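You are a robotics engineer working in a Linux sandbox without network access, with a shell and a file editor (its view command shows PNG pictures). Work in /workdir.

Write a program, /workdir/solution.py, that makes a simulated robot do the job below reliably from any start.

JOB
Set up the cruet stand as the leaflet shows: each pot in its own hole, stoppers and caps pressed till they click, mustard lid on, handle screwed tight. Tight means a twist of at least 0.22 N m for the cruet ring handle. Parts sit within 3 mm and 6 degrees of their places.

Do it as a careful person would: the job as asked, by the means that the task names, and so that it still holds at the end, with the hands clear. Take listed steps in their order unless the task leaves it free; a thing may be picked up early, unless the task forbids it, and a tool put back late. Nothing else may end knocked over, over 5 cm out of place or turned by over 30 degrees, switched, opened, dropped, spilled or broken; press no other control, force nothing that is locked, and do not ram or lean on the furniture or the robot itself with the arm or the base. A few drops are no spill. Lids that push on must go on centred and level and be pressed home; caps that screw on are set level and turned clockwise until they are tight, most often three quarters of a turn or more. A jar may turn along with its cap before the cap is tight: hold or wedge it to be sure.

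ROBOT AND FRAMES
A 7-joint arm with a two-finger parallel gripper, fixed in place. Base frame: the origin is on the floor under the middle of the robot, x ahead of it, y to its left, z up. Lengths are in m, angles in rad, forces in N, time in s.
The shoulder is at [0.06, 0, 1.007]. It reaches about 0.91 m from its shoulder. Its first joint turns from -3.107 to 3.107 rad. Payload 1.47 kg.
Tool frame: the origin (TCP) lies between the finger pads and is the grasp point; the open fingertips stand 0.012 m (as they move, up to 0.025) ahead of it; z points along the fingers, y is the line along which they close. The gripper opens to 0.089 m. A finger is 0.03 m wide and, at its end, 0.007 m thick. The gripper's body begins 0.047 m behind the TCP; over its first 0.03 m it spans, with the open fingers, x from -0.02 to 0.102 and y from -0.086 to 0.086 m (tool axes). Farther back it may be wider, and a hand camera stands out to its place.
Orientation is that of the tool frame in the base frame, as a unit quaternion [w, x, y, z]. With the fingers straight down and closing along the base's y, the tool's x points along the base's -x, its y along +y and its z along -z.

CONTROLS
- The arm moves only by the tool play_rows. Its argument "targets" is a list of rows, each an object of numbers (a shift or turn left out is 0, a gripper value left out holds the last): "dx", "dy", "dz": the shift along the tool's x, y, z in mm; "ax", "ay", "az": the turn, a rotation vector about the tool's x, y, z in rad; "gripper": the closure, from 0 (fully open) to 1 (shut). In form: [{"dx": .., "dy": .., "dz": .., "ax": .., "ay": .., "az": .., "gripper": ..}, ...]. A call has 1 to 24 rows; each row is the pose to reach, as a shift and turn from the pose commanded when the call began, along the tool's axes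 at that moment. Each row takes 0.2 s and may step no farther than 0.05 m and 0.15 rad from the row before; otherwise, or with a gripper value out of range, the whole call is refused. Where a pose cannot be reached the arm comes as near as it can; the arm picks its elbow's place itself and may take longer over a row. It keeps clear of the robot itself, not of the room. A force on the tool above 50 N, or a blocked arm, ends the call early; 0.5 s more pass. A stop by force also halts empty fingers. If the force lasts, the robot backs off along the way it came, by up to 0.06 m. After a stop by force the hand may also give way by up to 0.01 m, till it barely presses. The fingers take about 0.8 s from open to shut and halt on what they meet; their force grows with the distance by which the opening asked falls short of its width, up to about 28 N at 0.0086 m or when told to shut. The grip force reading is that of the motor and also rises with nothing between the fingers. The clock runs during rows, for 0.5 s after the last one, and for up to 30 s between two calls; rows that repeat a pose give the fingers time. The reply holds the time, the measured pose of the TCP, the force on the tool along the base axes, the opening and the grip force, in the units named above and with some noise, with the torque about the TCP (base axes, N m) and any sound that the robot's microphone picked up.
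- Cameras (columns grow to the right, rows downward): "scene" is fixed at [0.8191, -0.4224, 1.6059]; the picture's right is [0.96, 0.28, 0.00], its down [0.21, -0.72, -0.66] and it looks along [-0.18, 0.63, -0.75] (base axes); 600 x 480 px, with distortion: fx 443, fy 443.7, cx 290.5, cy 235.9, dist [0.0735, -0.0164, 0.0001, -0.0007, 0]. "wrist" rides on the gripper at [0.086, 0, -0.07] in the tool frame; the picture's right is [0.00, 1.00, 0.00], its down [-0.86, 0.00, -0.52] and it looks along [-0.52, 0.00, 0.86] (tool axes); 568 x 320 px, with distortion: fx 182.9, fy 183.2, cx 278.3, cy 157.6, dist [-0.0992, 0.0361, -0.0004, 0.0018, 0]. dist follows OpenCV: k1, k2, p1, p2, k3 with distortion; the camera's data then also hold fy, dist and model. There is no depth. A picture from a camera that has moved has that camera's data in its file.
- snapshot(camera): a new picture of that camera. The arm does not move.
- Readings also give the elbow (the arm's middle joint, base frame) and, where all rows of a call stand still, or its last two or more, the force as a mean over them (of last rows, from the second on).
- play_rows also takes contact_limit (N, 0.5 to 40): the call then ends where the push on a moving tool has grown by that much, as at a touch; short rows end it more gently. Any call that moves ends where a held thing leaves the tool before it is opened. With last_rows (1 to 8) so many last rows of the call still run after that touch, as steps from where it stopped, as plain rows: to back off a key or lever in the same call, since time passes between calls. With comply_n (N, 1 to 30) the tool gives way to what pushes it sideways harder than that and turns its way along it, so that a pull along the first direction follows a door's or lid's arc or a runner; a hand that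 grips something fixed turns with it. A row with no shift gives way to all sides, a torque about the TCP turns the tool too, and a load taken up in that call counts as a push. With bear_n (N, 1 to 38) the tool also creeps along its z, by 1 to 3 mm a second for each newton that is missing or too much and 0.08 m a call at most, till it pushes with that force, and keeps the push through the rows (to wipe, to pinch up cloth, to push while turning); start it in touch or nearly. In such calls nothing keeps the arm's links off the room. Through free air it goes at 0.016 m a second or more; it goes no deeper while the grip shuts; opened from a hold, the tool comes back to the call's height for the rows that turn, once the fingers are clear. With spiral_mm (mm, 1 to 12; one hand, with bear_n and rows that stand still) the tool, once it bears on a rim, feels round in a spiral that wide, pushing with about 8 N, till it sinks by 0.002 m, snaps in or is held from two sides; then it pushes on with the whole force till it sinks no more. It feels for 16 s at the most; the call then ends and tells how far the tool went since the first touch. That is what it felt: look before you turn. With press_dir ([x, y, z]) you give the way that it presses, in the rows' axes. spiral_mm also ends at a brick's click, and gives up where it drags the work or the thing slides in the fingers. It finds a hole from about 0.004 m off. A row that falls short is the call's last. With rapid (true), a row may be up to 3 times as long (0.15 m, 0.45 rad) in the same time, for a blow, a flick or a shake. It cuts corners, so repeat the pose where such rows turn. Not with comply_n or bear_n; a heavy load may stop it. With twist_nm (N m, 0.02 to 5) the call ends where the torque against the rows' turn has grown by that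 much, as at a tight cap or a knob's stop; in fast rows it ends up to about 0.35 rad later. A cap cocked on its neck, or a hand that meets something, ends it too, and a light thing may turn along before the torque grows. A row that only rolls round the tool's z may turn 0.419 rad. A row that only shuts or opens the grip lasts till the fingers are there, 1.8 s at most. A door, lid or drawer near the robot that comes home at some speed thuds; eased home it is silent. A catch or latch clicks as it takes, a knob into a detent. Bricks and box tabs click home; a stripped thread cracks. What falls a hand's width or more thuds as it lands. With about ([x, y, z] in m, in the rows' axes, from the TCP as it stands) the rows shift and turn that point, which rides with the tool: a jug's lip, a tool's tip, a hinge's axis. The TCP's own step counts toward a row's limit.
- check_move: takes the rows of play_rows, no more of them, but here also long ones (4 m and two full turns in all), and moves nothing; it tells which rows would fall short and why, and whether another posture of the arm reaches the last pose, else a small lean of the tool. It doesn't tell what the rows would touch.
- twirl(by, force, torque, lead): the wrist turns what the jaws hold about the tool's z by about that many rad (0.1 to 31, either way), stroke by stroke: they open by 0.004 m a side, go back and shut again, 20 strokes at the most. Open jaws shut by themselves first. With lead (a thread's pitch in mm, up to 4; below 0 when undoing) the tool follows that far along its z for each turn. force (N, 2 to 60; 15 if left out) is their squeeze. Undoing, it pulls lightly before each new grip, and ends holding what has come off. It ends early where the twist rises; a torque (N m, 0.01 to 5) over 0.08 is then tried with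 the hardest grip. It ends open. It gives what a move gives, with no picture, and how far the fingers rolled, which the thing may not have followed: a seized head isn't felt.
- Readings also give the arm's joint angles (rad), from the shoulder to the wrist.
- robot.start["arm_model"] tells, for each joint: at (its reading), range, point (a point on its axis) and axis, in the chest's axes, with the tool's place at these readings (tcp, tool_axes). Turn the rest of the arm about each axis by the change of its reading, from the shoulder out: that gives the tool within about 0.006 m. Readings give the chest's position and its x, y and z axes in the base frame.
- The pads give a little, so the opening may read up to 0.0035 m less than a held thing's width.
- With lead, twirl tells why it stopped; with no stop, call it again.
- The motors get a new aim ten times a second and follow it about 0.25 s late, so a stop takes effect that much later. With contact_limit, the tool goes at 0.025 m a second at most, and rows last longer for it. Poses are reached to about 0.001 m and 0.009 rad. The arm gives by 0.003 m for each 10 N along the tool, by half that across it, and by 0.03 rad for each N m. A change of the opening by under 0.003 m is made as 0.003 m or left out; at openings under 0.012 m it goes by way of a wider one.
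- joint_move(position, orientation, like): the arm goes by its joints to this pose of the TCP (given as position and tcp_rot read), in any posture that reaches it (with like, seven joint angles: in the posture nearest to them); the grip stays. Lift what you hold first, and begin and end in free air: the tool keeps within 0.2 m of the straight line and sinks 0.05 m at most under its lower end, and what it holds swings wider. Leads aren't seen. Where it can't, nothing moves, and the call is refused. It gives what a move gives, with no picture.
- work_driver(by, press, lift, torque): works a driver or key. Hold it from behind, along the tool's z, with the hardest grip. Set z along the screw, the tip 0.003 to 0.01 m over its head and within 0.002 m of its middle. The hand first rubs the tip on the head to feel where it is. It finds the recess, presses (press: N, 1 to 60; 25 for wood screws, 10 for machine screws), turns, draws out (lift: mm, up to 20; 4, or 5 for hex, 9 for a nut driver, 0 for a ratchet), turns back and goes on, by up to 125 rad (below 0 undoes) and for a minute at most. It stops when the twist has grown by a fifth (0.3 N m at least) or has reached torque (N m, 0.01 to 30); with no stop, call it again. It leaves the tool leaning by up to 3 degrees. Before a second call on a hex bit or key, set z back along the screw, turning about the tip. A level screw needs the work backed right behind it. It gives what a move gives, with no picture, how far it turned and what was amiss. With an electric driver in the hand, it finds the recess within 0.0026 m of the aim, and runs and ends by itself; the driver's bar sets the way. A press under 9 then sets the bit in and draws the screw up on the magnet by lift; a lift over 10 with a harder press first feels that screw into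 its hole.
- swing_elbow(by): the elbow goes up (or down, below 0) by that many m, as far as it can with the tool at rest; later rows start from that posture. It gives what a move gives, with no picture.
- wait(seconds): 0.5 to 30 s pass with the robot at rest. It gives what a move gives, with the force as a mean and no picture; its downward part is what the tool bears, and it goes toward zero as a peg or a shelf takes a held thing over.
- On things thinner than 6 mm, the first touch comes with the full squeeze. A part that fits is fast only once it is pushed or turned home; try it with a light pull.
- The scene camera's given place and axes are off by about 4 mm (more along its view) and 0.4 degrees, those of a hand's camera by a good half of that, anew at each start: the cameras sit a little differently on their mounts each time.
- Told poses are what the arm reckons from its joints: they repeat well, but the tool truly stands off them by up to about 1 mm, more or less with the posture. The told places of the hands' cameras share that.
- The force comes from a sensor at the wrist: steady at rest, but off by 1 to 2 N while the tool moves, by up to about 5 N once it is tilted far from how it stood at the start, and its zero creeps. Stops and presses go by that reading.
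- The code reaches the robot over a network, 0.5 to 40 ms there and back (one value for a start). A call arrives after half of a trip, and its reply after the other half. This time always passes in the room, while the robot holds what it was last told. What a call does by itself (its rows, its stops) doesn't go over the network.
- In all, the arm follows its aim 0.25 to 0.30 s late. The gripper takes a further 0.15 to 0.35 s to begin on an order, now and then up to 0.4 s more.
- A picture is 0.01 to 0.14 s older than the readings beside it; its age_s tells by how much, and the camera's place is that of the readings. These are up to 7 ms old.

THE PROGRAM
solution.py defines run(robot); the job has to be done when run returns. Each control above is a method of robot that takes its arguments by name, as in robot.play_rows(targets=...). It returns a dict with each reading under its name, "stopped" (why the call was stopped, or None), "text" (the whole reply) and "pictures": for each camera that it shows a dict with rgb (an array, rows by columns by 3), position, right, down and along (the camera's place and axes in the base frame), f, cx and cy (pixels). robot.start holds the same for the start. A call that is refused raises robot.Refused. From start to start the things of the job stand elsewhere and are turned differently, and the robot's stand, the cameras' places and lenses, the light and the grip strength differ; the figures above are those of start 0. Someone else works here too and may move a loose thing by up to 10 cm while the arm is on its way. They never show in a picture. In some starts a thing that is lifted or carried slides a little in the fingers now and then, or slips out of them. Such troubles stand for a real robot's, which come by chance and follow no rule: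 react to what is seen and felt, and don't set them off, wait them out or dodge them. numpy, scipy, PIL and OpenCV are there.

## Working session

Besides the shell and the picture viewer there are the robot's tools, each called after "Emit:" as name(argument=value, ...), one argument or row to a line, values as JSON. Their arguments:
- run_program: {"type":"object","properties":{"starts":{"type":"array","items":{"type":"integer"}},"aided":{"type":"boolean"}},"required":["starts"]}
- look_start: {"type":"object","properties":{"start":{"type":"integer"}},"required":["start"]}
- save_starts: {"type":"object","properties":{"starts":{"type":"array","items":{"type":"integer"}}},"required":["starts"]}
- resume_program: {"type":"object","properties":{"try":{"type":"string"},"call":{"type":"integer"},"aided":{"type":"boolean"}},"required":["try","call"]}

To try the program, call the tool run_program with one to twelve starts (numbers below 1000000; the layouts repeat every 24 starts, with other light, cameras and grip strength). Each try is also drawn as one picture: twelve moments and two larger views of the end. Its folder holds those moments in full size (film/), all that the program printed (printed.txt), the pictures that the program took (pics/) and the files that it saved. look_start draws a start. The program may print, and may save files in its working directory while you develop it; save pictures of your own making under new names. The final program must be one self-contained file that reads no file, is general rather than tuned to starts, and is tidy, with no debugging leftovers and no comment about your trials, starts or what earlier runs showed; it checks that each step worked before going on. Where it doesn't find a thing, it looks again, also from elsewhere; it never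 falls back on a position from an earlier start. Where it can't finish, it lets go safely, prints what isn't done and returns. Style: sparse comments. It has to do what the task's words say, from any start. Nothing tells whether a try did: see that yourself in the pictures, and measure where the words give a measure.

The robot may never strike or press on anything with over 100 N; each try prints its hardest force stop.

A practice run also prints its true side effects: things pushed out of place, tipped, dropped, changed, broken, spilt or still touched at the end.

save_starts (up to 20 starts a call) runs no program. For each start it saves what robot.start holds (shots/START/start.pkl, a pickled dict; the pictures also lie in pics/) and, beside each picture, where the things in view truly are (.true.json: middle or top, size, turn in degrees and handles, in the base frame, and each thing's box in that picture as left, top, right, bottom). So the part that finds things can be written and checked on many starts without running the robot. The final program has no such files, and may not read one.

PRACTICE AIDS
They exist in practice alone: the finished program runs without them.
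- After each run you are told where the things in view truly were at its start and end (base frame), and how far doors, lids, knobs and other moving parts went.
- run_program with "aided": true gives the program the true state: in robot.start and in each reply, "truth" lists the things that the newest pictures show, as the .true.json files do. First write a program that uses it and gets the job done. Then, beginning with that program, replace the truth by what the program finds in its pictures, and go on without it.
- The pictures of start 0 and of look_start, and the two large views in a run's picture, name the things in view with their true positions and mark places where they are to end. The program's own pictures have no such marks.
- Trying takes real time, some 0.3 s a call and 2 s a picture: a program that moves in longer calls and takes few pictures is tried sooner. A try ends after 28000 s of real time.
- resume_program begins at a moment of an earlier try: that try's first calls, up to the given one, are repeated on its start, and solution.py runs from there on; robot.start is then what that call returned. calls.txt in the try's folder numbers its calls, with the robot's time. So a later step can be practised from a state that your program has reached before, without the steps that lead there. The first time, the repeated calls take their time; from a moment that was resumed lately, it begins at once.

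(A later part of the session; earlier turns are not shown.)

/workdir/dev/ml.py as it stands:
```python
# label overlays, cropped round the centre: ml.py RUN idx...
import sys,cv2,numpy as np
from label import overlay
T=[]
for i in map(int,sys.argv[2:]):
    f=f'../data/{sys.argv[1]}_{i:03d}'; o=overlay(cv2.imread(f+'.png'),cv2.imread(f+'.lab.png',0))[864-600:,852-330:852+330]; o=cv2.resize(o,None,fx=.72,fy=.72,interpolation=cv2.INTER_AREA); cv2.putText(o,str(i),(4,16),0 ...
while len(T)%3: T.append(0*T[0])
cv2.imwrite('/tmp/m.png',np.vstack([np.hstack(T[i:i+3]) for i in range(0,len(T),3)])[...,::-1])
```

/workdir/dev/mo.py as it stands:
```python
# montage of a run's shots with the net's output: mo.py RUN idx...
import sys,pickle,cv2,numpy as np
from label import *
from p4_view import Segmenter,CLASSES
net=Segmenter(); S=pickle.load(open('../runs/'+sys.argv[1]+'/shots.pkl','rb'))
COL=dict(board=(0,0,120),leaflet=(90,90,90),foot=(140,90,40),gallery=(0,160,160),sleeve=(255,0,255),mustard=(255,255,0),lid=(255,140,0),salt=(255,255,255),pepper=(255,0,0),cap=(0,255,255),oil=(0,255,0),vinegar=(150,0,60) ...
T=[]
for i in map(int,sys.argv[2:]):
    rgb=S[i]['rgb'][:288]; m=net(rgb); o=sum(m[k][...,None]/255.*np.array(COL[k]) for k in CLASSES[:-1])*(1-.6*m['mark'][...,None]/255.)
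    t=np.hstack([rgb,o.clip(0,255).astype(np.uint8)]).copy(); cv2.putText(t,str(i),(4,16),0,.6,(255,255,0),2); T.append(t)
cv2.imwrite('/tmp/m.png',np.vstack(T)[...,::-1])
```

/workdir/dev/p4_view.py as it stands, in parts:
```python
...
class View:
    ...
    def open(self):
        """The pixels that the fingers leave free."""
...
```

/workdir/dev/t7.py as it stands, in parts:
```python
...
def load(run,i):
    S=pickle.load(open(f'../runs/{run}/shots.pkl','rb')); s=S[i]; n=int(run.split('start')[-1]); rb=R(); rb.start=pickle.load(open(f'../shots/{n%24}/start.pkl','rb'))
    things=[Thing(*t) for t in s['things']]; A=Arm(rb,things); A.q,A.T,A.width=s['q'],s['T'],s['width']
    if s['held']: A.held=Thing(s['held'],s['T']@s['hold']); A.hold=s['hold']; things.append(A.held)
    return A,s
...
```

```bash
cd /workdir/runs; show(){ awk "/$2/{f=1} /$3/{f=0} f" 024_start$1/log.txt | grep -v '^    \. [0-9]* [0-9.]* ' | cut -c1-190 | head -${4:-70}; }
echo "#### 285"; show 285 "==== the sleeve" "==== the gallery" 120 | grep -v "in hand\|hold \[";  echo "#### 287"; show 287 "==== the gallery" "==== the mustard" 120 | grep -v "in hand\|hold \["
```

```text
#### 285
========= the sleeve on the foot
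    . 29 picture #12
    . 31 picture #13
    . 34 picture #14
  find sleeve [(array([0.424, 0.297, 0.772]), np.float64(0.03))]
    . 37 picture #15
    . 39 picture #16
    . 41 picture #17
    . 43 picture #18
    . 45 picture #19
    . 47 picture #20
    . 50 picture #21
    . 53 picture #22
  find sleeve [(array([ 0.536, -0.107,  0.754]), np.float64(0.21)), (array([ 0.541, -0.098,  0.749]), np.float64(0.23))]
    . 56 picture #23
    . 58 picture #24
    . 60 picture #25
    . 62 picture #26
    . 64 picture #27
    . 66 picture #28
    . 69 picture #29
    . 72 picture #30
  find sleeve [(array([ 0.542, -0.104,  0.748]), np.float64(0.4)), (array([ 0.539, -0.11 ,  0.748]), np.float64(0.36)), (array([ 0.521, -0.092,  0.754]), np.float64(0.1))]
    . 75 picture #31
    . 78 picture #32
  examine sleeve 0.76 lead 0.27 [0.76 0.82] ERR [ 0.4  0.4 -1.5] tilt 92/90
  off seat [ 130.599 -425.218  -24.477] tilt 88
  plan sleeve direct 4.1 best 4.1 
    . 81 picture #33
  confirm 0.68 shift 0.8
  confirmed ERR [ 0.3  0.4 -1.5] tilt 92/90
TROUBLE the sleeve slipped out 
    . 92 picture #34
    . 95 picture #35
  examine sleeve 0.78 lead 0.21 [0.82 0.72] ERR [ 0.7  0.3 -0.5] tilt 94/90
  off seat [ 136.926 -419.306  -23.435] tilt 86
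  plan sleeve direct 4.4 best 4.4 
    . 98 picture #36
  confirm 0.35 shift 3.7
TROUBLE the sleeve is not where it was 
    . 101 picture #37
    . 104 picture #38
  examine sleeve 0.56 lead 0.11 [0.31 0.79] ERR [0.  1.2 0.4] tilt 89/90
    . 107 picture #39
  examine sleeve 0.75 lead 0.18 [0.81 0.69] ERR [-0.2  0.1 -1.7] tilt 90/90
  off seat [ 136.064 -419.533  -24.673] tilt 90
  plan sleeve direct 5.1 best 5.1 
    . 110 picture #40
  confirm 0.49 shift 3.9
TROUBLE the sleeve is not where it was 
    . 113 picture #41
    . 116 picture #42
  examine sleeve 0.69 lead 0.18 [0.6  0.76] ERR [-0.3  0.6 -1. ] tilt 92/90
  off seat [ 135.978 -419.022  -24.002] tilt 88
  plan sleeve direct 5.1 best 5.1 
    . 118 picture #43
  confirm 0.24 shift 3.8
TROUBLE the sleeve is not where it was 
    . 121 picture #44
    . 124 picture #45
  examine sleeve 0.59 lead 0.14 [0.39 0.79] ERR [ 0.8  0.8 -0.9] tilt 93/90
    . 127 picture #46
  examine sleeve 0.76 lead 0.19 [0.79 0.73] ERR [ 0.6  1.  -0.7] tilt 92/90
  off seat [ 136.851 -418.622  -23.673] tilt 88
  plan sleeve direct 4.2 best 4.2 
    . 130 picture #47
  confirm 0.55 shift 1.0
  confirmed ERR [ 0.6  0.6 -1.3] tilt 93/90
    . 138 picture #48
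    . 142 picture #49
  stand foot 0.90 shift 0.8
    . 146 picture #50
  stand foot 0.89 shift 0.6
  lowered 5 False left [ 0.66  -0.709 53.078] [-0.1 -0.1  0.1]
  lowered 10 False left [ 0.56  -0.909 -1.222] [-1.2 -0.6  2.9]
    . 158 picture #51
    . 162 picture #52
  examine sleeve 0.57 lead 0.57 [0.5  0.43] ERR [-0.5  0.5 -0.2] tilt 0/0
  stand foot 0.90 shift 1.0
  off seat [-0.073 -0.35  -0.211] tilt 0
#### 287
========= the gallery on the foot
    . 66 picture #20
    . 69 picture #21
  examine gallery 0.96 lead 0.25 [0.95 0.95] ERR [-0.4 -0.3  0.5] tilt 5/4 yaw -0.3
  off seat [ 260.626 -241.178  -38.457] tilt 5
  plan gallery direct 1.5 best 1.5 
    . 72 picture #22
  confirm 0.94 shift 1.1
  confirmed ERR [-0.3 -0.2  0.4] tilt 5/4 yaw -0.1
    . 78 picture #23
    . 82 picture #24
  stand foot 0.83 shift 10.2
    . 85 picture #25
    . 87 picture #26
  stand foot 0.86 shift 9.3
SEEK foot
    . 89 picture #27
    . 91 picture #28
    . 94 picture #29
  find foot [(array([0.542, 0.196, 0.789]), np.float64(0.57)), (array([0.563, 0.103, 0.789]), np.float64(0.31))]
    . 96 picture #30
    . 98 picture #31
  stand foot 0.57 shift 9.1
SEEK foot
    . 100 picture #32
    . 102 picture #33
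    . 104 picture #34
  find foot [(array([0.553, 0.174, 0.789]), np.float64(0.59)), (array([0.581, 0.234, 0.789]), np.float64(0.4))]
    . 106 picture #35
    . 108 picture #36
  stand foot 0.51 shift 13.5
SEEK foot
    . 110 picture #37
    . 112 picture #38
    . 115 picture #39
  find foot [(array([0.559, 0.177, 0.789]), np.float64(0.91)), (array([0.555, 0.08 , 0.789]), np.float64(0.3))]
    . 117 picture #40
    . 119 picture #41
  stand foot 0.80 shift 0.5
    . 121 picture #42
  stand foot 0.84 shift 4.2
    . 125 picture #43
  stand foot 0.89 shift 3.6
  lowered 5 False left [-0.227 -0.27   7.287] [ 0.2  0.3 -1.2]
  lowered 10 False left [-0.127 -0.37   5.187] [ 0.8  0.4 -0.2]
    . 134 picture #44
    . 136 picture #45
  examine gallery 0.93 lead 0.25 [0.94 0.91] ERR [-0.1  0.3 -0.7] tilt 0/0 yaw -0.2
  stand foot 0.86 shift 1.3
  off seat [-0.597 -0.286 -0.739] tilt 0
```

```bash
cd /workdir/dev; export OPENBLAS_NUM_THREADS=1; python3 mo.py 024_start287 24 25 26 30 31 36; grep -n "calibrated\|mount" ../runs/024_start287/log.txt | cut -c1-120; python3 - <<'E'
import pickle
S=pickle.load(open('/workdir/runs/024_start287/shots.pkl','rb'))
for i in list(range(8,46,2)):
    print(i,[(t['centre'],t['yaw']) for t in S[i]['truth'] if 'foot' in t['name']],[T[:3,3].round(4) for k,T,_ in S[i]['things'] if k=='foot'])
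E
```

```text
63:mount [ 0.694 -1.893  0.8  ] [-5.955  1.75   3.413]
64:   calibrated foot [0.559 0.177 0.789] ERR [0.1 0.3 0. ] tilt 0/0 yaw -0.2
65:   calibrated leaflet [0.856 0.169 0.873] ERR [-22.5  -7.5  -0.5] tilt 0/0 yaw -10.3
66:   calibrated gallery [ 0.82  -0.065  0.767] ERR [-1.5 -0.3  0.8] tilt 4/4 yaw -0.4
67:   calibrated rack [0.299 0.352 0.751] ERR [-0.3 -0.1  0. ] tilt 0/0 yaw 0.3
68:   calibrated rails [ 0.71  -0.046  0.75 ] ERR [-1.4  0.4  0. ] tilt 0/0 yaw -0.1
69:   calibrated sleeve [ 0.703 -0.144  0.762] ERR [-0.1  0.4 -0. ] tilt 173/0
70:   calibrated mustard [ 0.747 -0.228  0.77 ] ERR [-2.  -0.2 -1. ] tilt 15/14
71:   calibrated pepper [0.376 0.309 0.777] ERR [-0.5  0.6 -3.3] tilt 179/0
72:   calibrated salt [0.231 0.456 0.78 ] ERR [-1.  -0.2  0.2] tilt 2/0
73:   calibrated lid [ 0.604 -0.064  0.763] ERR [-1.3  1.3  1.3] tilt 1/0
74:   calibrated cap [0.122 0.373 0.753] ERR [ 0.6 -1.7 -1.5] tilt 20/23
75:   calibrated cap [0.276 0.241 0.758] ERR [-0.9 -0.   0.6] tilt 7/0
76:   calibrated vinegar [0.449 0.371 0.804] ERR [-0.8  0.2 -0.5] tilt 0/0
77:   calibrated oil [0.365 0.588 0.766] ERR [ 0.6 -0.8  1.7] tilt 90/90
78:   calibrated stopper [0.305 0.301 0.762] ERR [-0.8  0.3 -0. ] tilt 9/0
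79:   calibrated stopper [0.364 0.131 0.749] ERR [-2.5  2.3 -2.5] tilt 19/92
80:   calibrated handle [0.453 0.059 0.751] ERR [-0.5  0.7  1.5] tilt 95/95
8 [([0.559, 0.177, 0.789], -47.0)] [array([0.5593, 0.1753, 0.74  ])]
10 [([0.559, 0.177, 0.789], -47.0)] [array([0.5592, 0.1774, 0.74  ])]
12 [([0.559, 0.177, 0.789], -47.0)] [array([0.5591, 0.1773, 0.74  ])]
14 [([0.559, 0.177, 0.789], -47.0)] [array([0.5591, 0.1773, 0.74  ])]
16 [([0.559, 0.177, 0.789], -47.0)] [array([0.5591, 0.1773, 0.74  ])]
18 [([0.559, 0.177, 0.789], -47.0)] [array([0.5596, 0.1772, 0.74  ])]
20 [([0.559, 0.177, 0.789], -47.0)] [array([0.5592, 0.1772, 0.74  ])]
22 [([0.559, 0.177, 0.789], -47.0)] [array([0.5592, 0.1772, 0.74  ])]
24 [([0.559, 0.177, 0.789], -47.0)] [array([0.5592, 0.1772, 0.74  ])]
26 [([0.559, 0.177, 0.789], -47.0)] [array([0.5566, 0.1785, 0.74  ])]
28 [([0.559, 0.177, 0.789], -47.0)] [array([0.5591, 0.1774, 0.74  ])]
30 [([0.559, 0.177, 0.789], -47.0)] [array([0.5415, 0.1965, 0.74  ])]
32 [([0.559, 0.177, 0.789], -47.0)] [array([0.5415, 0.1965, 0.74  ])]
34 [([0.559, 0.177, 0.789], -47.0)] [array([0.5415, 0.1965, 0.74  ])]
36 [([0.559, 0.177, 0.789], -47.0)] [array([0.5531, 0.1745, 0.74  ])]
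38 [([0.559, 0.177, 0.789], -47.0)] [array([0.5531, 0.1745, 0.74  ])]
40 [([0.559, 0.177, 0.789], -47.0)] [array([0.5594, 0.1773, 0.74  ])]
42 [([0.559, 0.177, 0.789], -47.0)] [array([0.5592, 0.1775, 0.74  ])]
44 [([0.559, 0.177, 0.789], -47.0)] [array([0.5586, 0.1764, 0.74  ])]
```

View /tmp/m.png

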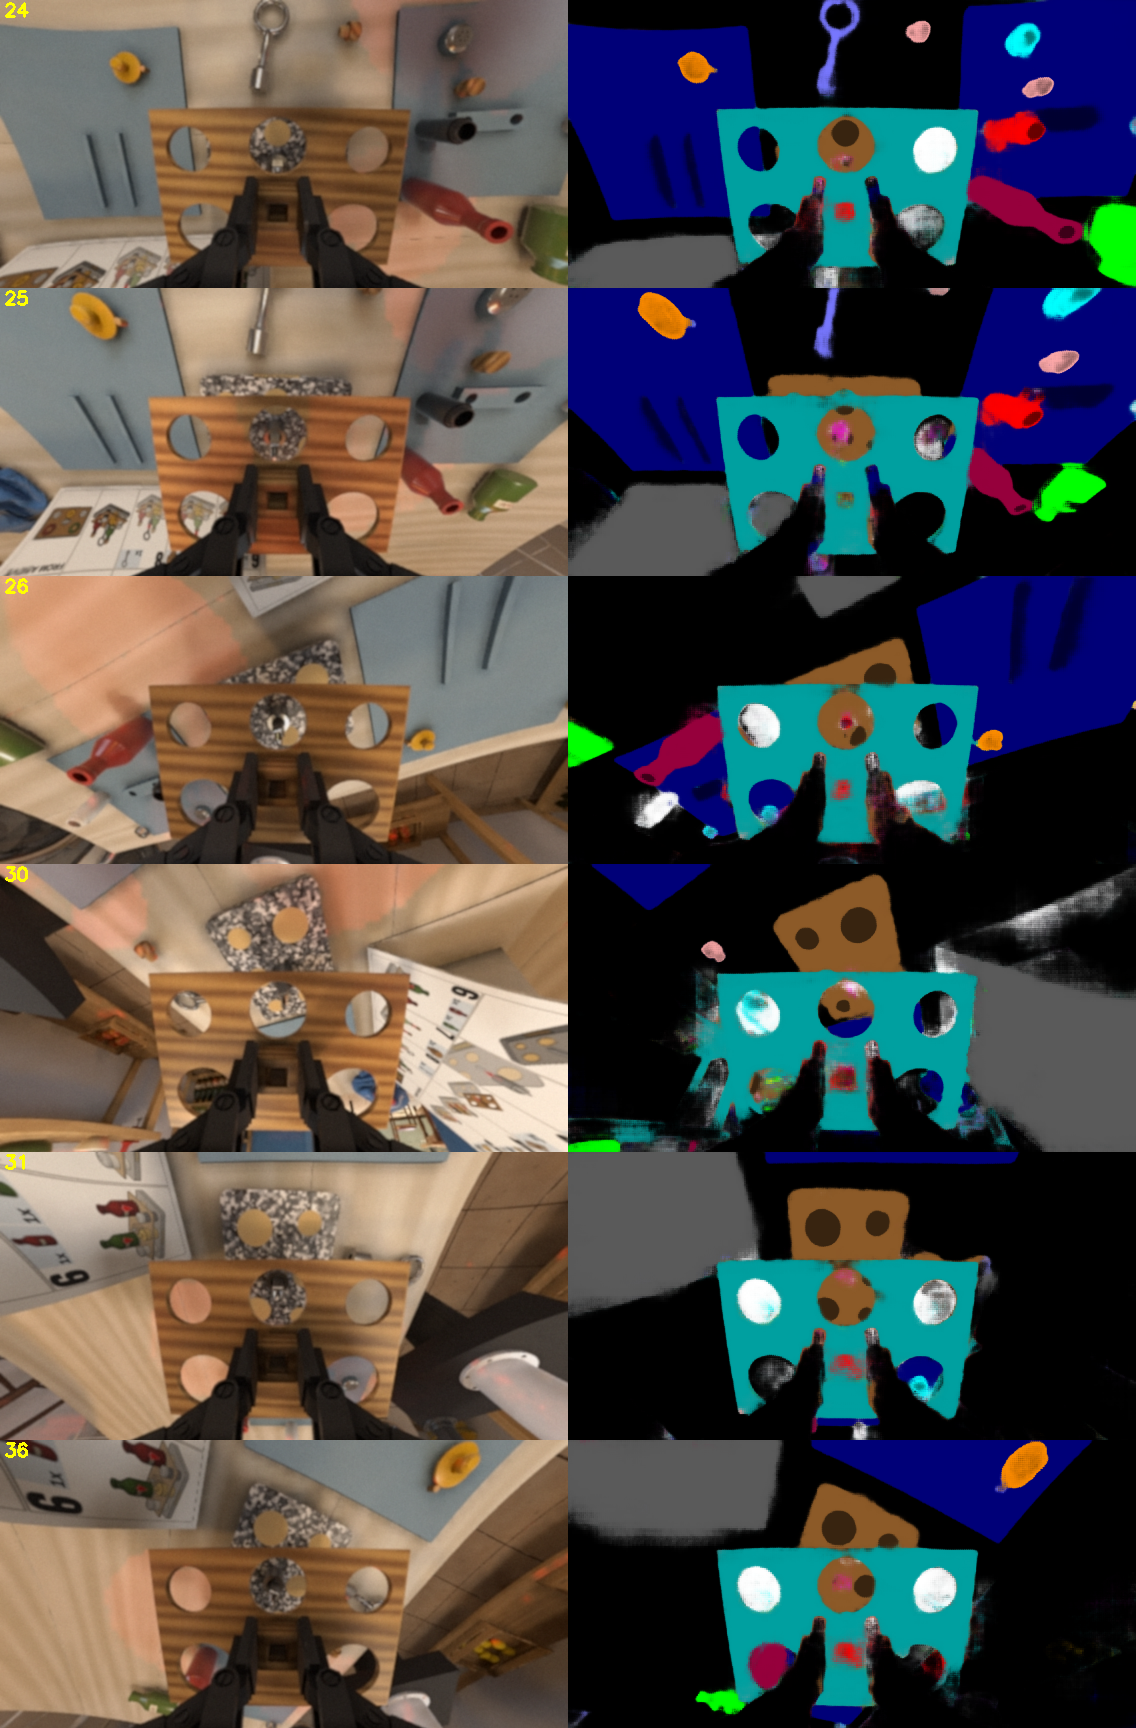

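```bash
cd /workdir/runs; for k in sleeve gallery mustard pepper salt lid cap vinegar oil stopper handle; do echo -n "$k: "; for r in 024_* 023_* 022_*; do awk -v k=$k '/=====/{f=($3==k)} f&&/lowered/{gsub(/[][]/," "); l=l" "$2 substr($3,1,1)":"sprintf("%.1f",$7)} /off seat/{if(l!=""){printf "%s |",l}; l=""}' $r/log.txt; done; echo; done | cut -c1-900
```

```text
sleeve:  5F:53.9 10F:-0.3 | 5F:54.5 10F:54.5 5T:-1.5 | 5F:2.2 | 5F:0.2 | 5F:1.2 | 5F:52.0 10F:51.0 5T:-2.6 | 5F:53.1 10F:-1.2 | 5F:-1.9 | 5F:-0.6 | 5F:-0.6 | 5F:55.2 10F:55.2 | 5F:56.1 10F:56.0 5T:-0.4 | 5F:0.3 | 5F:-0.0 | 5F:54.4 10F:0.5 | 5F:50.8 10F:50.8 5T:-1.7 | 5F:0.2 | 5F:-0.1 | 5F:0.7 | 5F:0.2 | 5F:53.9 10F:53.4 5T:-0.3 | 5F:-0.2 | 5F:0.1 | 5F:53.8 10F:0.1 | 5F:53.8 10F:53.4 5T:-0.4 | 5F:-0.5 |
gallery:  5F:24.9 10F:-0.7 | 5F:26.3 10F:25.4 5T:-0.2 | 5F:-0.2 | 5F:0.0 | 5F:0.4 | 5F:24.9 10F:-0.5 | 5F:-1.0 | 5F:7.3 10F:5.2 | 5F:25.3 10F:-0.3 | 5F:25.2 10F:-0.4 | 5F:25.6 10F:-0.6 | 5F:0.1 | 5F:0.1 | 5F:-0.3 | 5F:25.9 10F:25.7 5T:-0.5 | 5F:0.3 | 5F:28.0 10F:28.0 5T:-0.2 | 5F:26.5 10F:26.3 5T:0.3 | 5F:0.8 | 5F:27.2 10F:26.6 5T:1.9 | 5F:26.4 10F:25.7 5T:0.0 | 5F:3.3 | 5F:0.0 | 5F:25.9 10F:25.7 5T:-0.9 | 5F:25.2 10F:-0.2 | 5F:0.2 |
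mustard:  5F:-1.3 | 5F:-0.1 | 5F:-0.6 | 5F:26.6 10F:0.2 | 5F:0.6 | 5F:-1.2 | 5F:-0.5 | 5F:-2.7 | 5F:25.8 10F:-1.0 | 5F:-0.4 | 5F:25.5 10F:-0.9 | 5F:0.7 | 5F:0.7 | 5F:-1.2 | 5F:28.2 10F:0.9 | 5F:29.8 10F:-1.4 | 5F:-0.2 | 5F:29.5 10F:-0.3 | 5F:0.6 | 5F:-0.2 | 5F:-0.2 | 5F:-0.8 | 5F:-1.0 | 5F:0.6 | 5F:33.8 10F:33.5 5T:0.0 |
pepper:  5F:-1.1 | 5F:2.0 | 5F:-1.5 | 5F:0.2 | 5F:0.4 | 5F:0.4 | 5F:29.5 10F:-0.5 | 5F:0.1 | 5F:-0.6 | 5F:24.5 10F:24.4 5T:24.1 5T:23.8 | 5F:26.8 10F:26.6 5T:0.3 | 5F:30.0 10F:30.1 5T:-1.5 | 5F:0.8 | 5F:0.0 | 5F:-0.5 | 5F:0.5 | 5F:-0.4 | 5F:0.3 | 5F:31.0 10F:28.8 5T:0.2 | 5F:-0.1 | 5F:-0.2 | 5F:-0.7 | 5F:-1.0 | 5F:0.2 | 5F:0.2 | 5F:-0.2 |
salt:  5F:-1.0 | 5F:1.3 | 5F:-0.4 | 5F:-0.4 | 5F:-1.0 | 5F:-0.3 | 5F:0.4 | 5F:-0.8 | 5F:-1.1 | 5F:0.5 | 5F:0.4 | 5F:0.1 | 5F:-1.5 | 5F:1.6 | 5F:-1.3 | 5F:-0.3 | 5F:-0.5 | 5F:0.1 | 5F:-0.7 | 5F:-0.9 | 5F:-0.8 | 5F:-0.6 | 5F:-0.4 | 5F:-0.2 |
lid:  5F:-0.3 | 5F:0.4 | 5F:6.2 10F:5.8 5T:-1.0 | 5F:-0.8 | 5F:1.2 | 5F:0.6 | 5F:-0.1 | 5F:-0.6 | 5F:-2.2 | 5F:-2.3 | 5F:-1.5 | 5F:2.4 | 5F:-0.3 | 5F:0.5 | 5F:-1.7 | 5F:-1.2 | 5F:-0.4 | 5F:4.4 10F:4.0 5T:-0.9 | 5F:-2.1 | 5F:0.0 | 5F:0.4 | 5F:0.2 | 5F:0.3 | 5F:-0.1 | 5F:-0.4 | 5F:-0.2 | 5F:6.6 10F:6.4 5T:-0.9 | 5F:0.7 | 5F:-0.3 |
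cap:  5F:0.4 | 5F:-0.1 | 5F:1.9 | 5F:0.2 | 5F:4.5 | 5F:1.7 | 5F:1.0 | 5F:1.1 | 5F:1.2 | 5F:2.1 | 5F:-0.1 | 5F:5.4 | 5F:-0.3 | 5F:7.6 10F:0.4 | 5F:0.5 | 5F:-1.2 | 5F:1.5 | 5F:1.2 | 5F:0.4 | 5F:-0.1 | 5F:0.7 | 5F:1.4 | 5F:0.6 | 5F:2.9 | 5F:1.2 | 5F:0.2 | 5F:1.4 | 5F:1.4 | 5F:1.6 | 5F:0.1 | 5F:1.1 | 5F:2.3 | 5F:1.2 | 5F:0.6 | 5F:0.6 | 5F:3.3 | 5F:1.3 | 5F:2.8 | 5F:2.1 | 5F:2.3 |
vinegar:  5F:-1.3 | 5F:-0.2 | 5F:-0.7 | 5F:-0.0 | 5F:1.2 | 5F:0.7 | 5F:0.6 | 5F:-1.3 | 5F:-0.2 | 5F:32.9 10F:32.6 5T:0.4 | 5F:32.1 10F:31.2 5T:1.3 | 5F:-0.4 | 5F:-0.6 | 5F:-0.6 | 5F:-0.3 | 5F:-0.7 | 5F:-0.8 | 5F:-0.4 | 5F:0.2 | 5F:0.3 |
oil:  5F:-1.7 | 5F:-0.8 | 5F:-1.2 | 5F:-0.6 | 5F:1.3 | 5F:-0.7 | 5F:-1.6 | 5F:34.5 10F:34.2 5T:2.5 | 5F:-0.4 | 5F:-0.5 | 5F:0.2 | 5F:-0.0 | 5F:-0.2 | 5F:0.4 | 5F:-0.7 | 5F:-0.6 | 5F:0.1 | 5F:-0.2 |
stopper:  5F:0.2 | 5F:-0.7 | 5F:3.7 | 5F:1.1 | 5F:-0.2 | 5F:0.4 | 5F:0.7 | 5F:0.0 | 5F:0.7 | 5F:1.4 | 5F:0.3 | 5F:9.6 10F:9.5 5T:9.6 5T:9.6 5F:8.9 10F:7.6 5T:1.9 | 5F:-0.5 | 5F:0.8 | 5F:0.7 | 5F:1.0 | 5F:0.8 | 5F:1.7 | 5F:1.4 | 5F:2.2 | 5F:0.0 | 5F:1.4 | 5F:0.1 | 5F:0.5 | 5F:0.3 | 5F:2.4 | 5F:0.7 | 5F:0.8 | 5F:1.5 |
handle:  5F:5.2 | 5F:5.8 | 5F:4.9 | 5F:5.6 | 5F:5.0 | 5F:5.9 | 5F:7.7 10F:7.6 5T:8.0 5T:7.1 | 5F:7.1 | 5F:5.2 | 5F:5.5 | 5F:4.3 | 5F:5.6 |
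```

```bash
cd /workdir/runs; awk '/===== the stopper on the vin/{f=1} /===== the stopper on the oil/{f=0} f' 024_start279/log.txt | awk '/insert lean/{f=1} f' | cut -c1-200 | head -60; echo; grep -B12 -A6 "no place to look" 024_start282/log.txt | cut -c1-200
```

```text
  insert lean 0 tilt 0 hold [-5.87   0.15  39.722] opening 44 away [-0.  0.  1.] j7 0.1
    . 424 579.5 joint_move {} [0.5396, 0.3665, 0.9559] [0.3, 0.0, 0.6] 0.023
  in hand firm 0.61 [ 0.1 -0.1  0.1] -0.1 slid 0.61 [ 0.2 -0.1  0. ] -0.2 prior ERR [-0.3 -0.  -1.1] tilt 0/1
    . 425 picture #102
  stand gallery 0.87 shift 0.3
  host moved [ 0.167  0.194 -0.096] ERR [ 0.   0.5 -0.1] tilt 0/0
    . 426 581.6 play_rows {'contact_limit': 6, 'n': 2, 'to': [-0.2, 0.2, 32.2, -0.002, -0.0, -0.002]} [0.5398, 0.3663, 0.9237] [0.3, 0.0, 0.4] 0.023
    . 427 582.4 play_rows {'contact_limit': 6, 'n': 1, 'to': [0.0, -0.1, 0.0, -0.002, -0.0, -0.004]} [0.5398, 0.3663, 0.9238] [0.4, -0.2, 0.5] 0.023
    . 428 583.1 play_rows {'contact_limit': 6, 'n': 1, 'to': [0.0, -0.1, 0.1, 0.006, 0.002, 0.004]} [0.5398, 0.3663, 0.9236] [0.4, -0.2, 0.5] 0.023
  in hand firm 0.70 [ 0.2  0.  -0. ] -0.2 slid 0.70 [ 0.2  0.1 -0. ] -0.3 prior ERR [-0.1  0.2 -1.2] tilt 0/1
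    . 429 picture #103
  stand gallery 0.88 shift 0.1
  host moved [-0.103 -0.009 -0.03 ] ERR [ 0.   0.6 -0.1] tilt 0/0
    . 430 584.1 play_rows {'contact_limit': 6, 'n': 1, 'to': [-0.1, -0.2, 5.0, -0.002, -0.003, 0.004]} [0.5401, 0.3664, 0.9181] [0.2, -0.2, 0.5] 0.023
    . 431 584.9 play_rows {'contact_limit': 6, 'n': 1, 'to': [-0.4, -0.3, -0.5, -0.002, -0.003, -0.004]} [0.5392, 0.3675, 0.9196] [0.5, 0.1, 0.5] 0.023
    . 432 585.7 play_rows {'contact_limit': 6, 'n': 1, 'to': [-0.2, 1.1, 1.0, -0.002, -0.003, 0.004]} [0.5395, 0.3658, 0.9186] [0.1, 0.1, 0.1] 0.023
  hold [-5.662  0.179 39.7  ] lean 0.3
    . 433 587.5 play_rows {'contact_limit': 5, 'comply_n': 2.5, 'n': 6, 'to': [0.0, -0.1, 16.0, -0.0, 0.0, -0.0]} [0.5403, 0.3662, 0.9053] [0.8, -0.1, 4.5] 0.023
  lowered 5 False left [ 0.697 -0.253  0.711] [ 0.7 -0.2  4.4]
    . 434 588.6 play_rows {'n': 3, 'to': [-1.2, 0.2, 5.0, -0.0, -0.0, 0.0]} [0.5405, 0.3662, 0.9052] [-0.1, -0.1, 10.8] 0.023
    . 435 589.8 play_rows {'n': 3, 'to': [-1.3, 0.1, 5.0, -0.0, -0.0, -0.0]} [0.5406, 0.3662, 0.9052] [-0.3, -0.5, 16.7] 0.023
    . 436 591.0 play_rows {'n': 3, 'to': [-1.4, 0.2, 5.0, 0.0, -0.0, 0.0]} [0.5405, 0.3664, 0.905] [0.4, -0.7, 22.4] 0.023
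    . 437 592.2 play_rows {'n': 3, 'to': [-1.1, 0.3, 4.1, 0.0, 0.0, -0.0]} [0.5404, 0.3664, 0.904] [0.4, -0.2, 24.7] 0.023
    . 438 593.1 play_rows {'n': 2, 'to': [-0.9, 0.2, 3.1, -0.0, 0.0, -0.0]} [0.54, 0.3661, 0.9012] [1.7, 0.6, 25.0] 0.023
    . 439 594.3 play_rows {'n': 3, 'to': [3.5, -0.3, -11.9, -0.0, 0.0, -0.0]} [0.54, 0.366, 0.9013] [0.8, 0.7, 11.4] 0.023
    . 440 595.3 play_rows {'n': 2, 'to': [1.5, -0.2, -5.1, -0.0, 0.0, 0.0]} [0.5401, 0.3659, 0.9013] [0.6, 1.2, 5.5] 0.023
    . 441 596.1 play_rows {'n': 1, 'to': [0.7, -0.2, -2.2, 0.0, 0.0, -0.0]} [0.5399, 0.366, 0.9014] [1.0, 0.5, 3.1] 0.023
    . 442 596.8 play_rows {'n': 1, 'to': [0.4, -0.0, -1.0, 0.0, 0.0, -0.0]} [0.5402, 0.3662, 0.9014] [0.2, -0.1, 2.8] 0.023
    . 443 598.0 play_rows {'n': 1, 'to': [0.505]} [0.5399, 0.366, 0.9008] [0.5, 0.0, 0.4] 0.0439
    . 444 599.7 play_rows {'n': 5, 'to': [0.1, 0.1, -60.0, 0.0, -0.0, -0.0]} [0.5395, 0.3657, 0.9605] [-0.1, -0.2, 0.4] 0.0439
    . 445 601.6 joint_move {} [0.513, 0.3721, 0.9557] [0.1, 0.4, 0.1] 0.0439
    . 446 picture #104
    . 447 605.3 joint_move {} [0.553, 0.3459, 0.9566] [0.2, -0.1, 0.2] 0.0439
    . 448 picture #105
  examine stopper 0.77 lead 0.18 [0.7  0.72] ERR [-0.4 -0.1 -0.8] tilt 0/0
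  stand gallery 0.90 shift 0.9
  off seat [ 0.231 -0.599  0.381] tilt 0
  press lean 0 tilt 0 hold [-0.     0.    58.359] opening 20 away [-0.  0.  1.] j7 2.2
    . 449 607.2 play_rows {'n': 1, 'to': [1.0]} [0.553, 0.3457, 0.9567] [0.1, -0.3, 0.1] 0.0
    . 450 610.1 joint_move {} [0.5428, 0.3518, 0.9522] [0.6, -0.2, 0.3] 0.0
    . 451 612.9 joint_move {} [0.5342, 0.3637, 0.9535] [0.6, -0.2, 0.7] 0.0
    . 452 picture #106
  confirm 0.71 shift 0.9
  confirmed ERR [-0.9  0.6 -0.5] tilt 0/0
    . 453 614.0 play_rows {'n': 1, 'to': [0.8, -0.2, 29.9, -0.004, -0.001, -0.0]} [0.5346, 0.3614, 0.9234] [-0.2, -0.1, 0.1] 0.0
    . 454 614.8 play_rows {'n': 1, 'to': [-1.5, 0.0, -0.2, 0.003, -0.003, 0.003]} [0.5349, 0.364, 0.9236] [-0.1, -0.3, 1.0] 0.0
    . 455 615.6 play_rows {'n': 1, 'to': [1.1, 0.3, -0.0, 0.006, 0.006, -0.0]} [0.534, 0.3628, 0.924] [0.0, 0.2, 0.3] 0.0
    . 456 617.4 play_rows {'contact_limit': 4, 'n': 7, 'to': [0.0, 0.1, 12.0, -0.0, 0.0, -0.0]} [0.5343, 0.363, 0.9192] [-0.1, 0.0, 0.9] 0.0 stopped in row 6: the force on the tool changed by as much 
    . 457 618.6 play_rows {'n': 3, 'to': [0.8, 1.0, 5.0, -0.0, 0.0, -0.0]} [0.5346, 0.3628, 0.9191] [-0.2, -0.7, 6.7] 0.0
    . 458 619.8 play_rows {'n': 3, 'to': [0.9, 1.1, 5.0, -0.0, 0.0, 0.0]} [0.5345, 0.3626, 0.919] [-0.4, 0.3, 12.5] 0.0
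    . 459 620.9 play_rows {'n': 3, 'to': [0.8, 1.1, 5.0, 0.0, -0.0, 0.0]} [0.5343, 0.3626, 0.9189] [-0.5, -0.1, 18.4] 0.0
    . 460 622.1 play_rows {'n': 3, 'to': [0.9, 1.2, 5.0, -0.0, -0.0, 0.0]} [0.5344, 0.3625, 0.9187] [-1.3, 0.2, 23.7] 0.0
    . 461 623.3 play_rows {'n': 3, 'to': [0.9, 1.3, 5.0, -0.0, -0.0, 0.0]} [0.5338, 0.3621, 0.9175] [-0.9, -0.7, 28.1] 0.0 heard: snap
    . 462 624.5 play_rows {'n': 3, 'to': [-2.2, -2.9, -13.3, -0.0, -0.0, -0.0]} [0.5341, 0.3623, 0.9176] [0.3, 0.5, 13.3] 0.0
    . 463 625.4 play_rows {'n': 2, 'to': [-1.0, -1.3, -6.0, 0.0, 0.0, 0.0]} [0.534, 0.362, 0.9178] [0.8, 1.0, 5.9] 0.0
    . 464 626.2 play_rows {'n': 1, 'to': [-0.5, -0.6, -2.3, 0.0, -0.0, 0.0]} [0.5341, 0.362, 0.9178] [0.2, 0.8, 3.1] 0.0
    . 465 627.2 play_rows {'n': 2, 'to': [-0.2, -0.3, -40.0, -0.0, 0.0, 0.0]} [0.5338, 0.362, 0.9548] [0.4, 0.3, 0.2] 0.0
    . 466 628.5 joint_move {} [0.534, 0.3877, 0.9608] [0.5, 0.1, 0.7] 0.0
    . 467 picture #107
    . 468 632.7 joint_move {} [0.5337, 0.3394, 0.9607] [0.1, 0.3, -0.2] 0.0

    . 350 490.1 play_rows {'contact_limit': 6, 'n': 1, 'to': [-0.2, 0.6, 0.1, -0.006, -0.003, -0.003]} [0.57, 0.3598, 0.8613] [0.0, 0.3, -1.1] 0.0467
  in hand firm 0.76 [ 0.2 -0.   0. ] -0.4 slid 0.76 [ 0.3  0.  -0.2] -0.2 prior ERR [-0.4  0.7  1.5] tilt 0/1
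    . 351 picture #85
  stand gallery 0.76 shift 1.3
    . 352 491.0 play_rows {'contact_limit': 6, 'n': 1, 'to': [-5.3, -0.5, 0.6, 0.004, -0.002, 0.002]} [0.5702, 0.3588, 0.8562] [0.0, 0.2, -1.1] 0.0467
    . 353 491.8 play_rows {'contact_limit': 6, 'n': 1, 'to': [-0.1, -0.0, 0.6, 0.006, -0.003, 0.003]} [0.5693, 0.3599, 0.8553] [0.1, 0.4, -1.2] 0.0467
    . 354 492.5 play_rows {'contact_limit': 6, 'n': 1, 'to': [0.5, -0.0, -1.0, -0.003, 0.006, -0.002]} [0.5707, 0.359, 0.8565] [0.1, 0.2, -1.0] 0.0467
  hold [-52.471  -0.05   29.68 ] lean 79.6
    . 355 496.1 play_rows {'contact_limit': 5, 'comply_n': 2.5, 'n': 14, 'to': [-38.9, -0.4, 7.1, 0.0, 0.0, -0.0]} [0.5706, 0.3584, 0.8202] [0.5, -0.1, 0.6] 0.0467 stopped in row 14: the force on the 
  lowered 5 False left [ 0.774 -0.829  1.25 ] [ 0.4 -0.3  1.6]
    . 356 497.4 play_rows {'n': 1, 'to': [0.361]} [0.5705, 0.3584, 0.8202] [-0.1, 0.3, 0.5] 0.0574
    . 357 499.0 play_rows {'n': 5, 'to': [59.1, 0.4, -10.5, -0.0, -0.0, 0.0]} [0.5702, 0.3585, 0.8798] [0.2, 0.2, 0.4] 0.0574
TROUBLE there is no place to look from 
    . 358 502.5 play_rows {'contact_limit': 15, 'n': 2, 'to': [49.2, 0.4, -8.8, 0.0, -0.0, -0.0]} [0.5699, 0.3586, 0.9301] [0.1, 0.2, 0.1] 0.0574
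    . 359 503.6 joint_move {} [0.5698, 0.3587, 0.9592] [-0.1, 0.1, 0.1] 0.0574
    . 360 505.1 joint_move {} [0.5376, 0.3753, 0.9329] [-0.1, 0.0, 0.4] 0.0574
    . 361 506.5 joint_move {} [0.5573, 0.373, 1.0574] [-0.1, 0.0, 0.5] 0.0574
    . 362 507.6 joint_move {} [0.557, 0.3732, 0.9366] [-0.2, 0.3, 0.2] 0.0574
    . 363 picture #86
```

```bash
cd /workdir/runs; awk '/===== the stopper on the oil/{f=1} /===== the handle/{f=0} f' 024_start283/log.txt | cut -c1-230 | sed "s/'contact_limit'/cl/; s/play_rows/pr/" | head -75; cd ../dev; export OPENBLAS_NUM_THREADS=1; python3 ml.py 024_start283 127 128 129 130 131 132
```

```text
========= the stopper on the oil
    . 522 727.9 joint_move {} [0.2814, 0.5777, 0.8652] [0.4, 0.1, -0.3] 0.0436
    . 523 728.7 joint_move {} [0.2818, 0.5775, 0.8362] [0.4, 0.4, -0.6] 0.0436
    . 524 picture #124
    . 525 732.4 joint_move {} [0.2357, 0.5855, 0.8354] [0.5, 0.1, 0.3] 0.0436
    . 526 picture #125
  examine stopper 0.78 lead 0.10 [0.78 0.74] ERR [-0.2 -1.4 -0.9] tilt 0/0
  off seat [-315.873  212.198 -125.912] tilt 0
  plan stopper direct 2.4 best 2.4 
  grasp lean 0 tilt 0 hold [ 6.     0.    39.779] opening 44 away [-0.  0.  1.] j7 1.1
    . 527 735.2 joint_move {} [0.2517, 0.5831, 0.8385] [0.4, -0.2, 0.0] 0.0436
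    . 528 picture #126
  confirm 0.75 shift 1.9
  confirmed ERR [-0.3 -1.2 -0.6] tilt 0/0
    . 529 736.1 pr {'n': 1, 'to': [0.0, 0.0, 23.3, -0.0, 0.002, -0.001]} [0.2525, 0.5828, 0.8164] [0.4, 0.2, 0.0] 0.0436
    . 530 738.2 pr {cl: 5, 'n': 8, 'to': [-0.8, -0.3, 35.2, -0.0, 0.0, -0.003]} [0.2511, 0.583, 0.78] [0.4, -0.2, -0.1] 0.0436
    . 531 739.0 pr {cl: 5, 'n': 1, 'to': [0.6, 0.0, 0.8, -0.0, 0.002, -0.001]} [0.2512, 0.5828, 0.7791] [0.7, 0.0, -0.2] 0.0436
    . 532 739.8 pr {cl: 5, 'n': 1, 'to': [0.5, -0.2, -0.1, 0.002, -0.008, 0.007]} [0.2521, 0.584, 0.7795] [0.4, 0.4, -0.1] 0.0436
    . 533 740.5 pr {cl: 5, 'n': 1, 'to': [-0.5, 0.9, 0.3, -0.0, 0.0, -0.003]} [0.2524, 0.5827, 0.7795] [0.2, -0.2, -0.1] 0.0436
    . 534 741.9 pr {'n': 1, 'to': [1.0]} [0.2517, 0.583, 0.7795] [0.3, 0.0, -0.3] 0.0232
  hold [ 6.012  0.    40.08 ] lean -0.0
    . 535 743.5 pr {'n': 5, 'to': [-0.0, 0.0, -50.0, 0.0, 0.0, -0.0]} [0.2517, 0.582, 0.8296] [0.1, 0.2, 0.0] 0.0232
  in hand firm 0.66 [1.2 0.  0.3] -0.5 slid 0.65 [0.2 0.  1.5] -0.1 prior ERR [-0.7 -1.4 -0.4] tilt 0/1
    . 536 picture #127
  insert lean -0 tilt 0 hold [ 7.328  0.007 40.36 ] opening 44 away [0. 0. 1.] j7 2.0
    . 537 745.3 joint_move {} [0.5723, 0.3778, 0.9568] [1.2, -0.1, -0.3] 0.0232
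  in hand firm 0.71 [-0.4 -0.   0.2] 0.6 slid 0.71 [-1.1  0.   1.1] 0.5 prior ERR [-1.1 -0.5 -0.8] tilt 0/1
    . 538 picture #128
  stand gallery 0.91 shift 3.6
  host moved [-0.192  0.873  0.045] ERR [ 1.1 -3.1  0. ] tilt 0/0
    . 539 747.4 pr {cl: 6, 'n': 2, 'to': [2.2, 1.1, 32.3, -0.001, 0.007, -0.003]} [0.5715, 0.3756, 0.9247] [0.6, 0.0, 0.0] 0.0232
    . 540 748.1 pr {cl: 6, 'n': 1, 'to': [0.0, -0.1, 0.2, -0.001, 0.007, 0.002]} [0.5716, 0.3757, 0.9243] [0.5, 0.3, 0.2] 0.0232
    . 541 748.9 pr {cl: 6, 'n': 1, 'to': [0.1, -0.0, -0.2, 0.002, -0.002, 0.002]} [0.5715, 0.3758, 0.9245] [0.5, 0.1, 0.1] 0.0232
  in hand firm 0.72 [0.1 0.1 0.2] -0.3 slid 0.72 [-0.7  0.1  1.2] -0.2 prior ERR [-0.9 -0.1 -1.3] tilt 0/1
    . 542 picture #129
  stand gallery 0.91 shift 1.5
  host moved [ 0.284 -0.914 -0.074] ERR [ 0.8 -3.  -0.1] tilt 0/0
    . 543 749.8 pr {cl: 6, 'n': 1, 'to': [0.1, 0.1, 4.9, 0.002, -0.008, 0.002]} [0.5718, 0.376, 0.9194] [0.4, -0.2, 0.1] 0.0232
    . 544 750.6 pr {cl: 6, 'n': 1, 'to': [0.2, 0.4, -0.2, -0.001, 0.002, 0.002]} [0.5718, 0.3758, 0.9192] [0.3, -0.2, 0.1] 0.0232
    . 545 751.4 pr {cl: 6, 'n': 1, 'to': [0.1, 0.4, -0.4, -0.001, 0.002, -0.007]} [0.5704, 0.375, 0.9199] [0.6, 0.1, 0.1] 0.0232
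  hold [ 6.958  0.086 40.665] lean -0.2
    . 546 752.8 pr {cl: 5, 'comply_n': 2.5, 'n': 6, 'to': [0.1, 0.0, 16.3, -0.0, 0.0, -0.0]} [0.5712, 0.3754, 0.9152] [0.6, 0.1, 0.1] 0.0232 stopped in row 5: the force on the tool changed by as much as was ask
  lowered 5 False left [-0.225 -0.261  9.574] [0. 0. 0.]
    . 547 754.1 pr {cl: 10, 'comply_n': 2.5, 'n': 4, 'to': [0.1, 0.0, 11.6, -0.0, 0.0, -0.0]} [0.5727, 0.376, 0.9151] [0.5, 0.0, 0.0] 0.0232 stopped in row 4: the force on the tool changed by as much as was ask
  lowered 10 False left [1.275 0.339 9.474] [-0.1 -0.1 -0.1]
    . 548 771.3 pr {'bear_n': 8, 'spiral_mm': 4, 'n': 3, 'to': []} [0.5735, 0.3766, 0.915] [-0.4, 0.8, 8.3] 0.0232 the tool went since the first touch: [0.0001, 0.0002, -0.0002]
    . 549 772.1 pr {'n': 1, 'to': [-0.4, -0.8, -3.3, 0.0, 0.0, -0.0]} [0.5739, 0.3766, 0.9151] [-0.4, 0.6, 4.8] 0.0232
    . 550 772.8 pr {'n': 1, 'to': [-0.3, -0.3, -1.8, -0.0, 0.0, -0.0]} [0.5743, 0.3766, 0.9151] [-0.5, 0.6, 3.6] 0.0232
    . 551 773.6 pr {'n': 1, 'to': [-0.2, -0.2, -1.2, 0.0, -0.0, -0.0]} [0.5743, 0.3768, 0.9151] [-0.2, 0.4, 2.1] 0.0232
    . 552 774.7 pr {cl: 5, 'comply_n': 2.5, 'n': 4, 'to': [0.1, 0.1, 11.5, 0.0, -0.0, -0.0]} [0.5747, 0.3765, 0.9152] [-0.1, -0.1, 1.0] 0.0232 stopped in row 3: the force on the tool changed by as much as was a
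  lowered 5 True left [3.275 0.839 9.574] [-0.7 -0.2  0.9]
    . 553 791.9 pr {'bear_n': 8, 'spiral_mm': 4, 'n': 3, 'to': []} [0.5762, 0.377, 0.9152] [-0.4, 0.6, 8.9] 0.0232 the tool went since the first touch: [0.0007, -0.0003, -0.0001]
    . 554 792.6 pr {'n': 1, 'to': [-0.4, -0.7, -3.3, 0.0, 0.0, -0.0]} [0.5757, 0.3766, 0.9151] [0.1, 0.7, 4.9] 0.0232
    . 555 793.4 pr {'n': 1, 'to': [-0.3, -0.4, -1.9, -0.0, -0.0, -0.0]} [0.576, 0.377, 0.9151] [0.0, 0.5, 2.7] 0.0232
    . 556 794.6 pr {cl: 5, 'comply_n': 2.5, 'n': 4, 'to': [0.0, 0.1, 11.5, 0.0, -0.0, 0.0]} [0.5773, 0.3773, 0.9152] [0.2, 0.2, 0.8] 0.0232 stopped in row 4: the force on the tool changed by as much as was aske
  lowered 5 True left [5.875 1.639 9.574] [-0.4  0.1  0.7]
    . 557 796.1 pr {'n': 5, 'to': [-0.0, 5.4, -41.5, -0.018, 0.003, 0.017]} [0.5714, 0.3753, 0.9566] [0.5, 0.0, -0.2] 0.0232
  insert lean -0 tilt 0 hold [ 6.958  0.086 40.665] opening 44 away [ 0. -0.  1.] j7 2.8
    . 558 797.8 joint_move {} [0.5767, 0.3744, 0.9566] [0.4, -0.1, 0.0] 0.0232
  in hand firm 0.58 [ 0.1 -0.   0. ] 0.2 slid 0.59 [-0.9 -0.   2.1] 0.2 prior ERR [-0.7  0.9 -2. ] tilt 0/10
    . 559 picture #130
  stand gallery 0.92 shift 2.7
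  host moved [0.532 1.186 0.012] ERR [-1.3 -1.1 -0.1] tilt 0/0
    . 560 799.8 pr {cl: 6, 'n': 2, 'to': [-2.5, 2.0, 32.0, -0.001, -0.002, 0.004]} [0.5762, 0.3775, 0.9247] [0.3, -0.3, 0.1] 0.0232
  in hand firm 0.56 [ 0.3 -0.1  0.2] 0.4 slid 0.60 [-0.9 -0.1  4.4] 0.1 prior ERR [-0.  -0.1 -1.7] tilt 0/10
    . 561 picture #131
  stand gallery 0.91 shift 0.5
  host moved [-0.315 -0.116 -0.208] ERR [-1.2 -1.  -0.3] tilt 0/0
    . 562 800.8 pr {cl: 6, 'n': 1, 'to': [-0.3, -0.2, 5.3, -0.002, -0.0, 0.001]} [0.5762, 0.3775, 0.9198] [0.5, 0.0, 0.0] 0.0232
    . 563 801.6 pr {cl: 6, 'n': 1, 'to': [-0.3, -0.2, 0.4, 0.003, 0.007, -0.008]} [0.5771, 0.3779, 0.9188] [0.4, -0.1, -0.1] 0.0232
    . 564 802.3 pr {cl: 6, 'n': 1, 'to': [0.5, 0.3, -0.6, -0.002, -0.0, 0.001]} [0.5762, 0.3779, 0.919] [0.5, 0.1, -0.3] 0.0232
  hold [ 6.958  0.086 40.665] lean -0.2
    . 565 803.8 pr {cl: 5, 'comply_n': 2.5, 'n': 6, 'to': [0.1, 0.0, 15.6, 0.0, 0.0, 0.0]} [0.5764, 0.3779, 0.9143] [0.5, -0.3, 0.3] 0.0232 stopped in row 5: the force on the tool changed by as much as was aske
  lowered 5 False left [-0.166  0.241  8.871] [ 0.  -0.4  0.6]
    . 566 805.4 pr {cl: 10, 'comply_n': 2.5, 'n': 4, 'to': [0.0, 0.0, 10.9, 0.0, 0.0, 0.0]} [0.5782, 0.3803, 0.913] [0.5, 0.1, 0.4] 0.0232 stopped in row 4: the force on the tool changed by as much as was asked
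```

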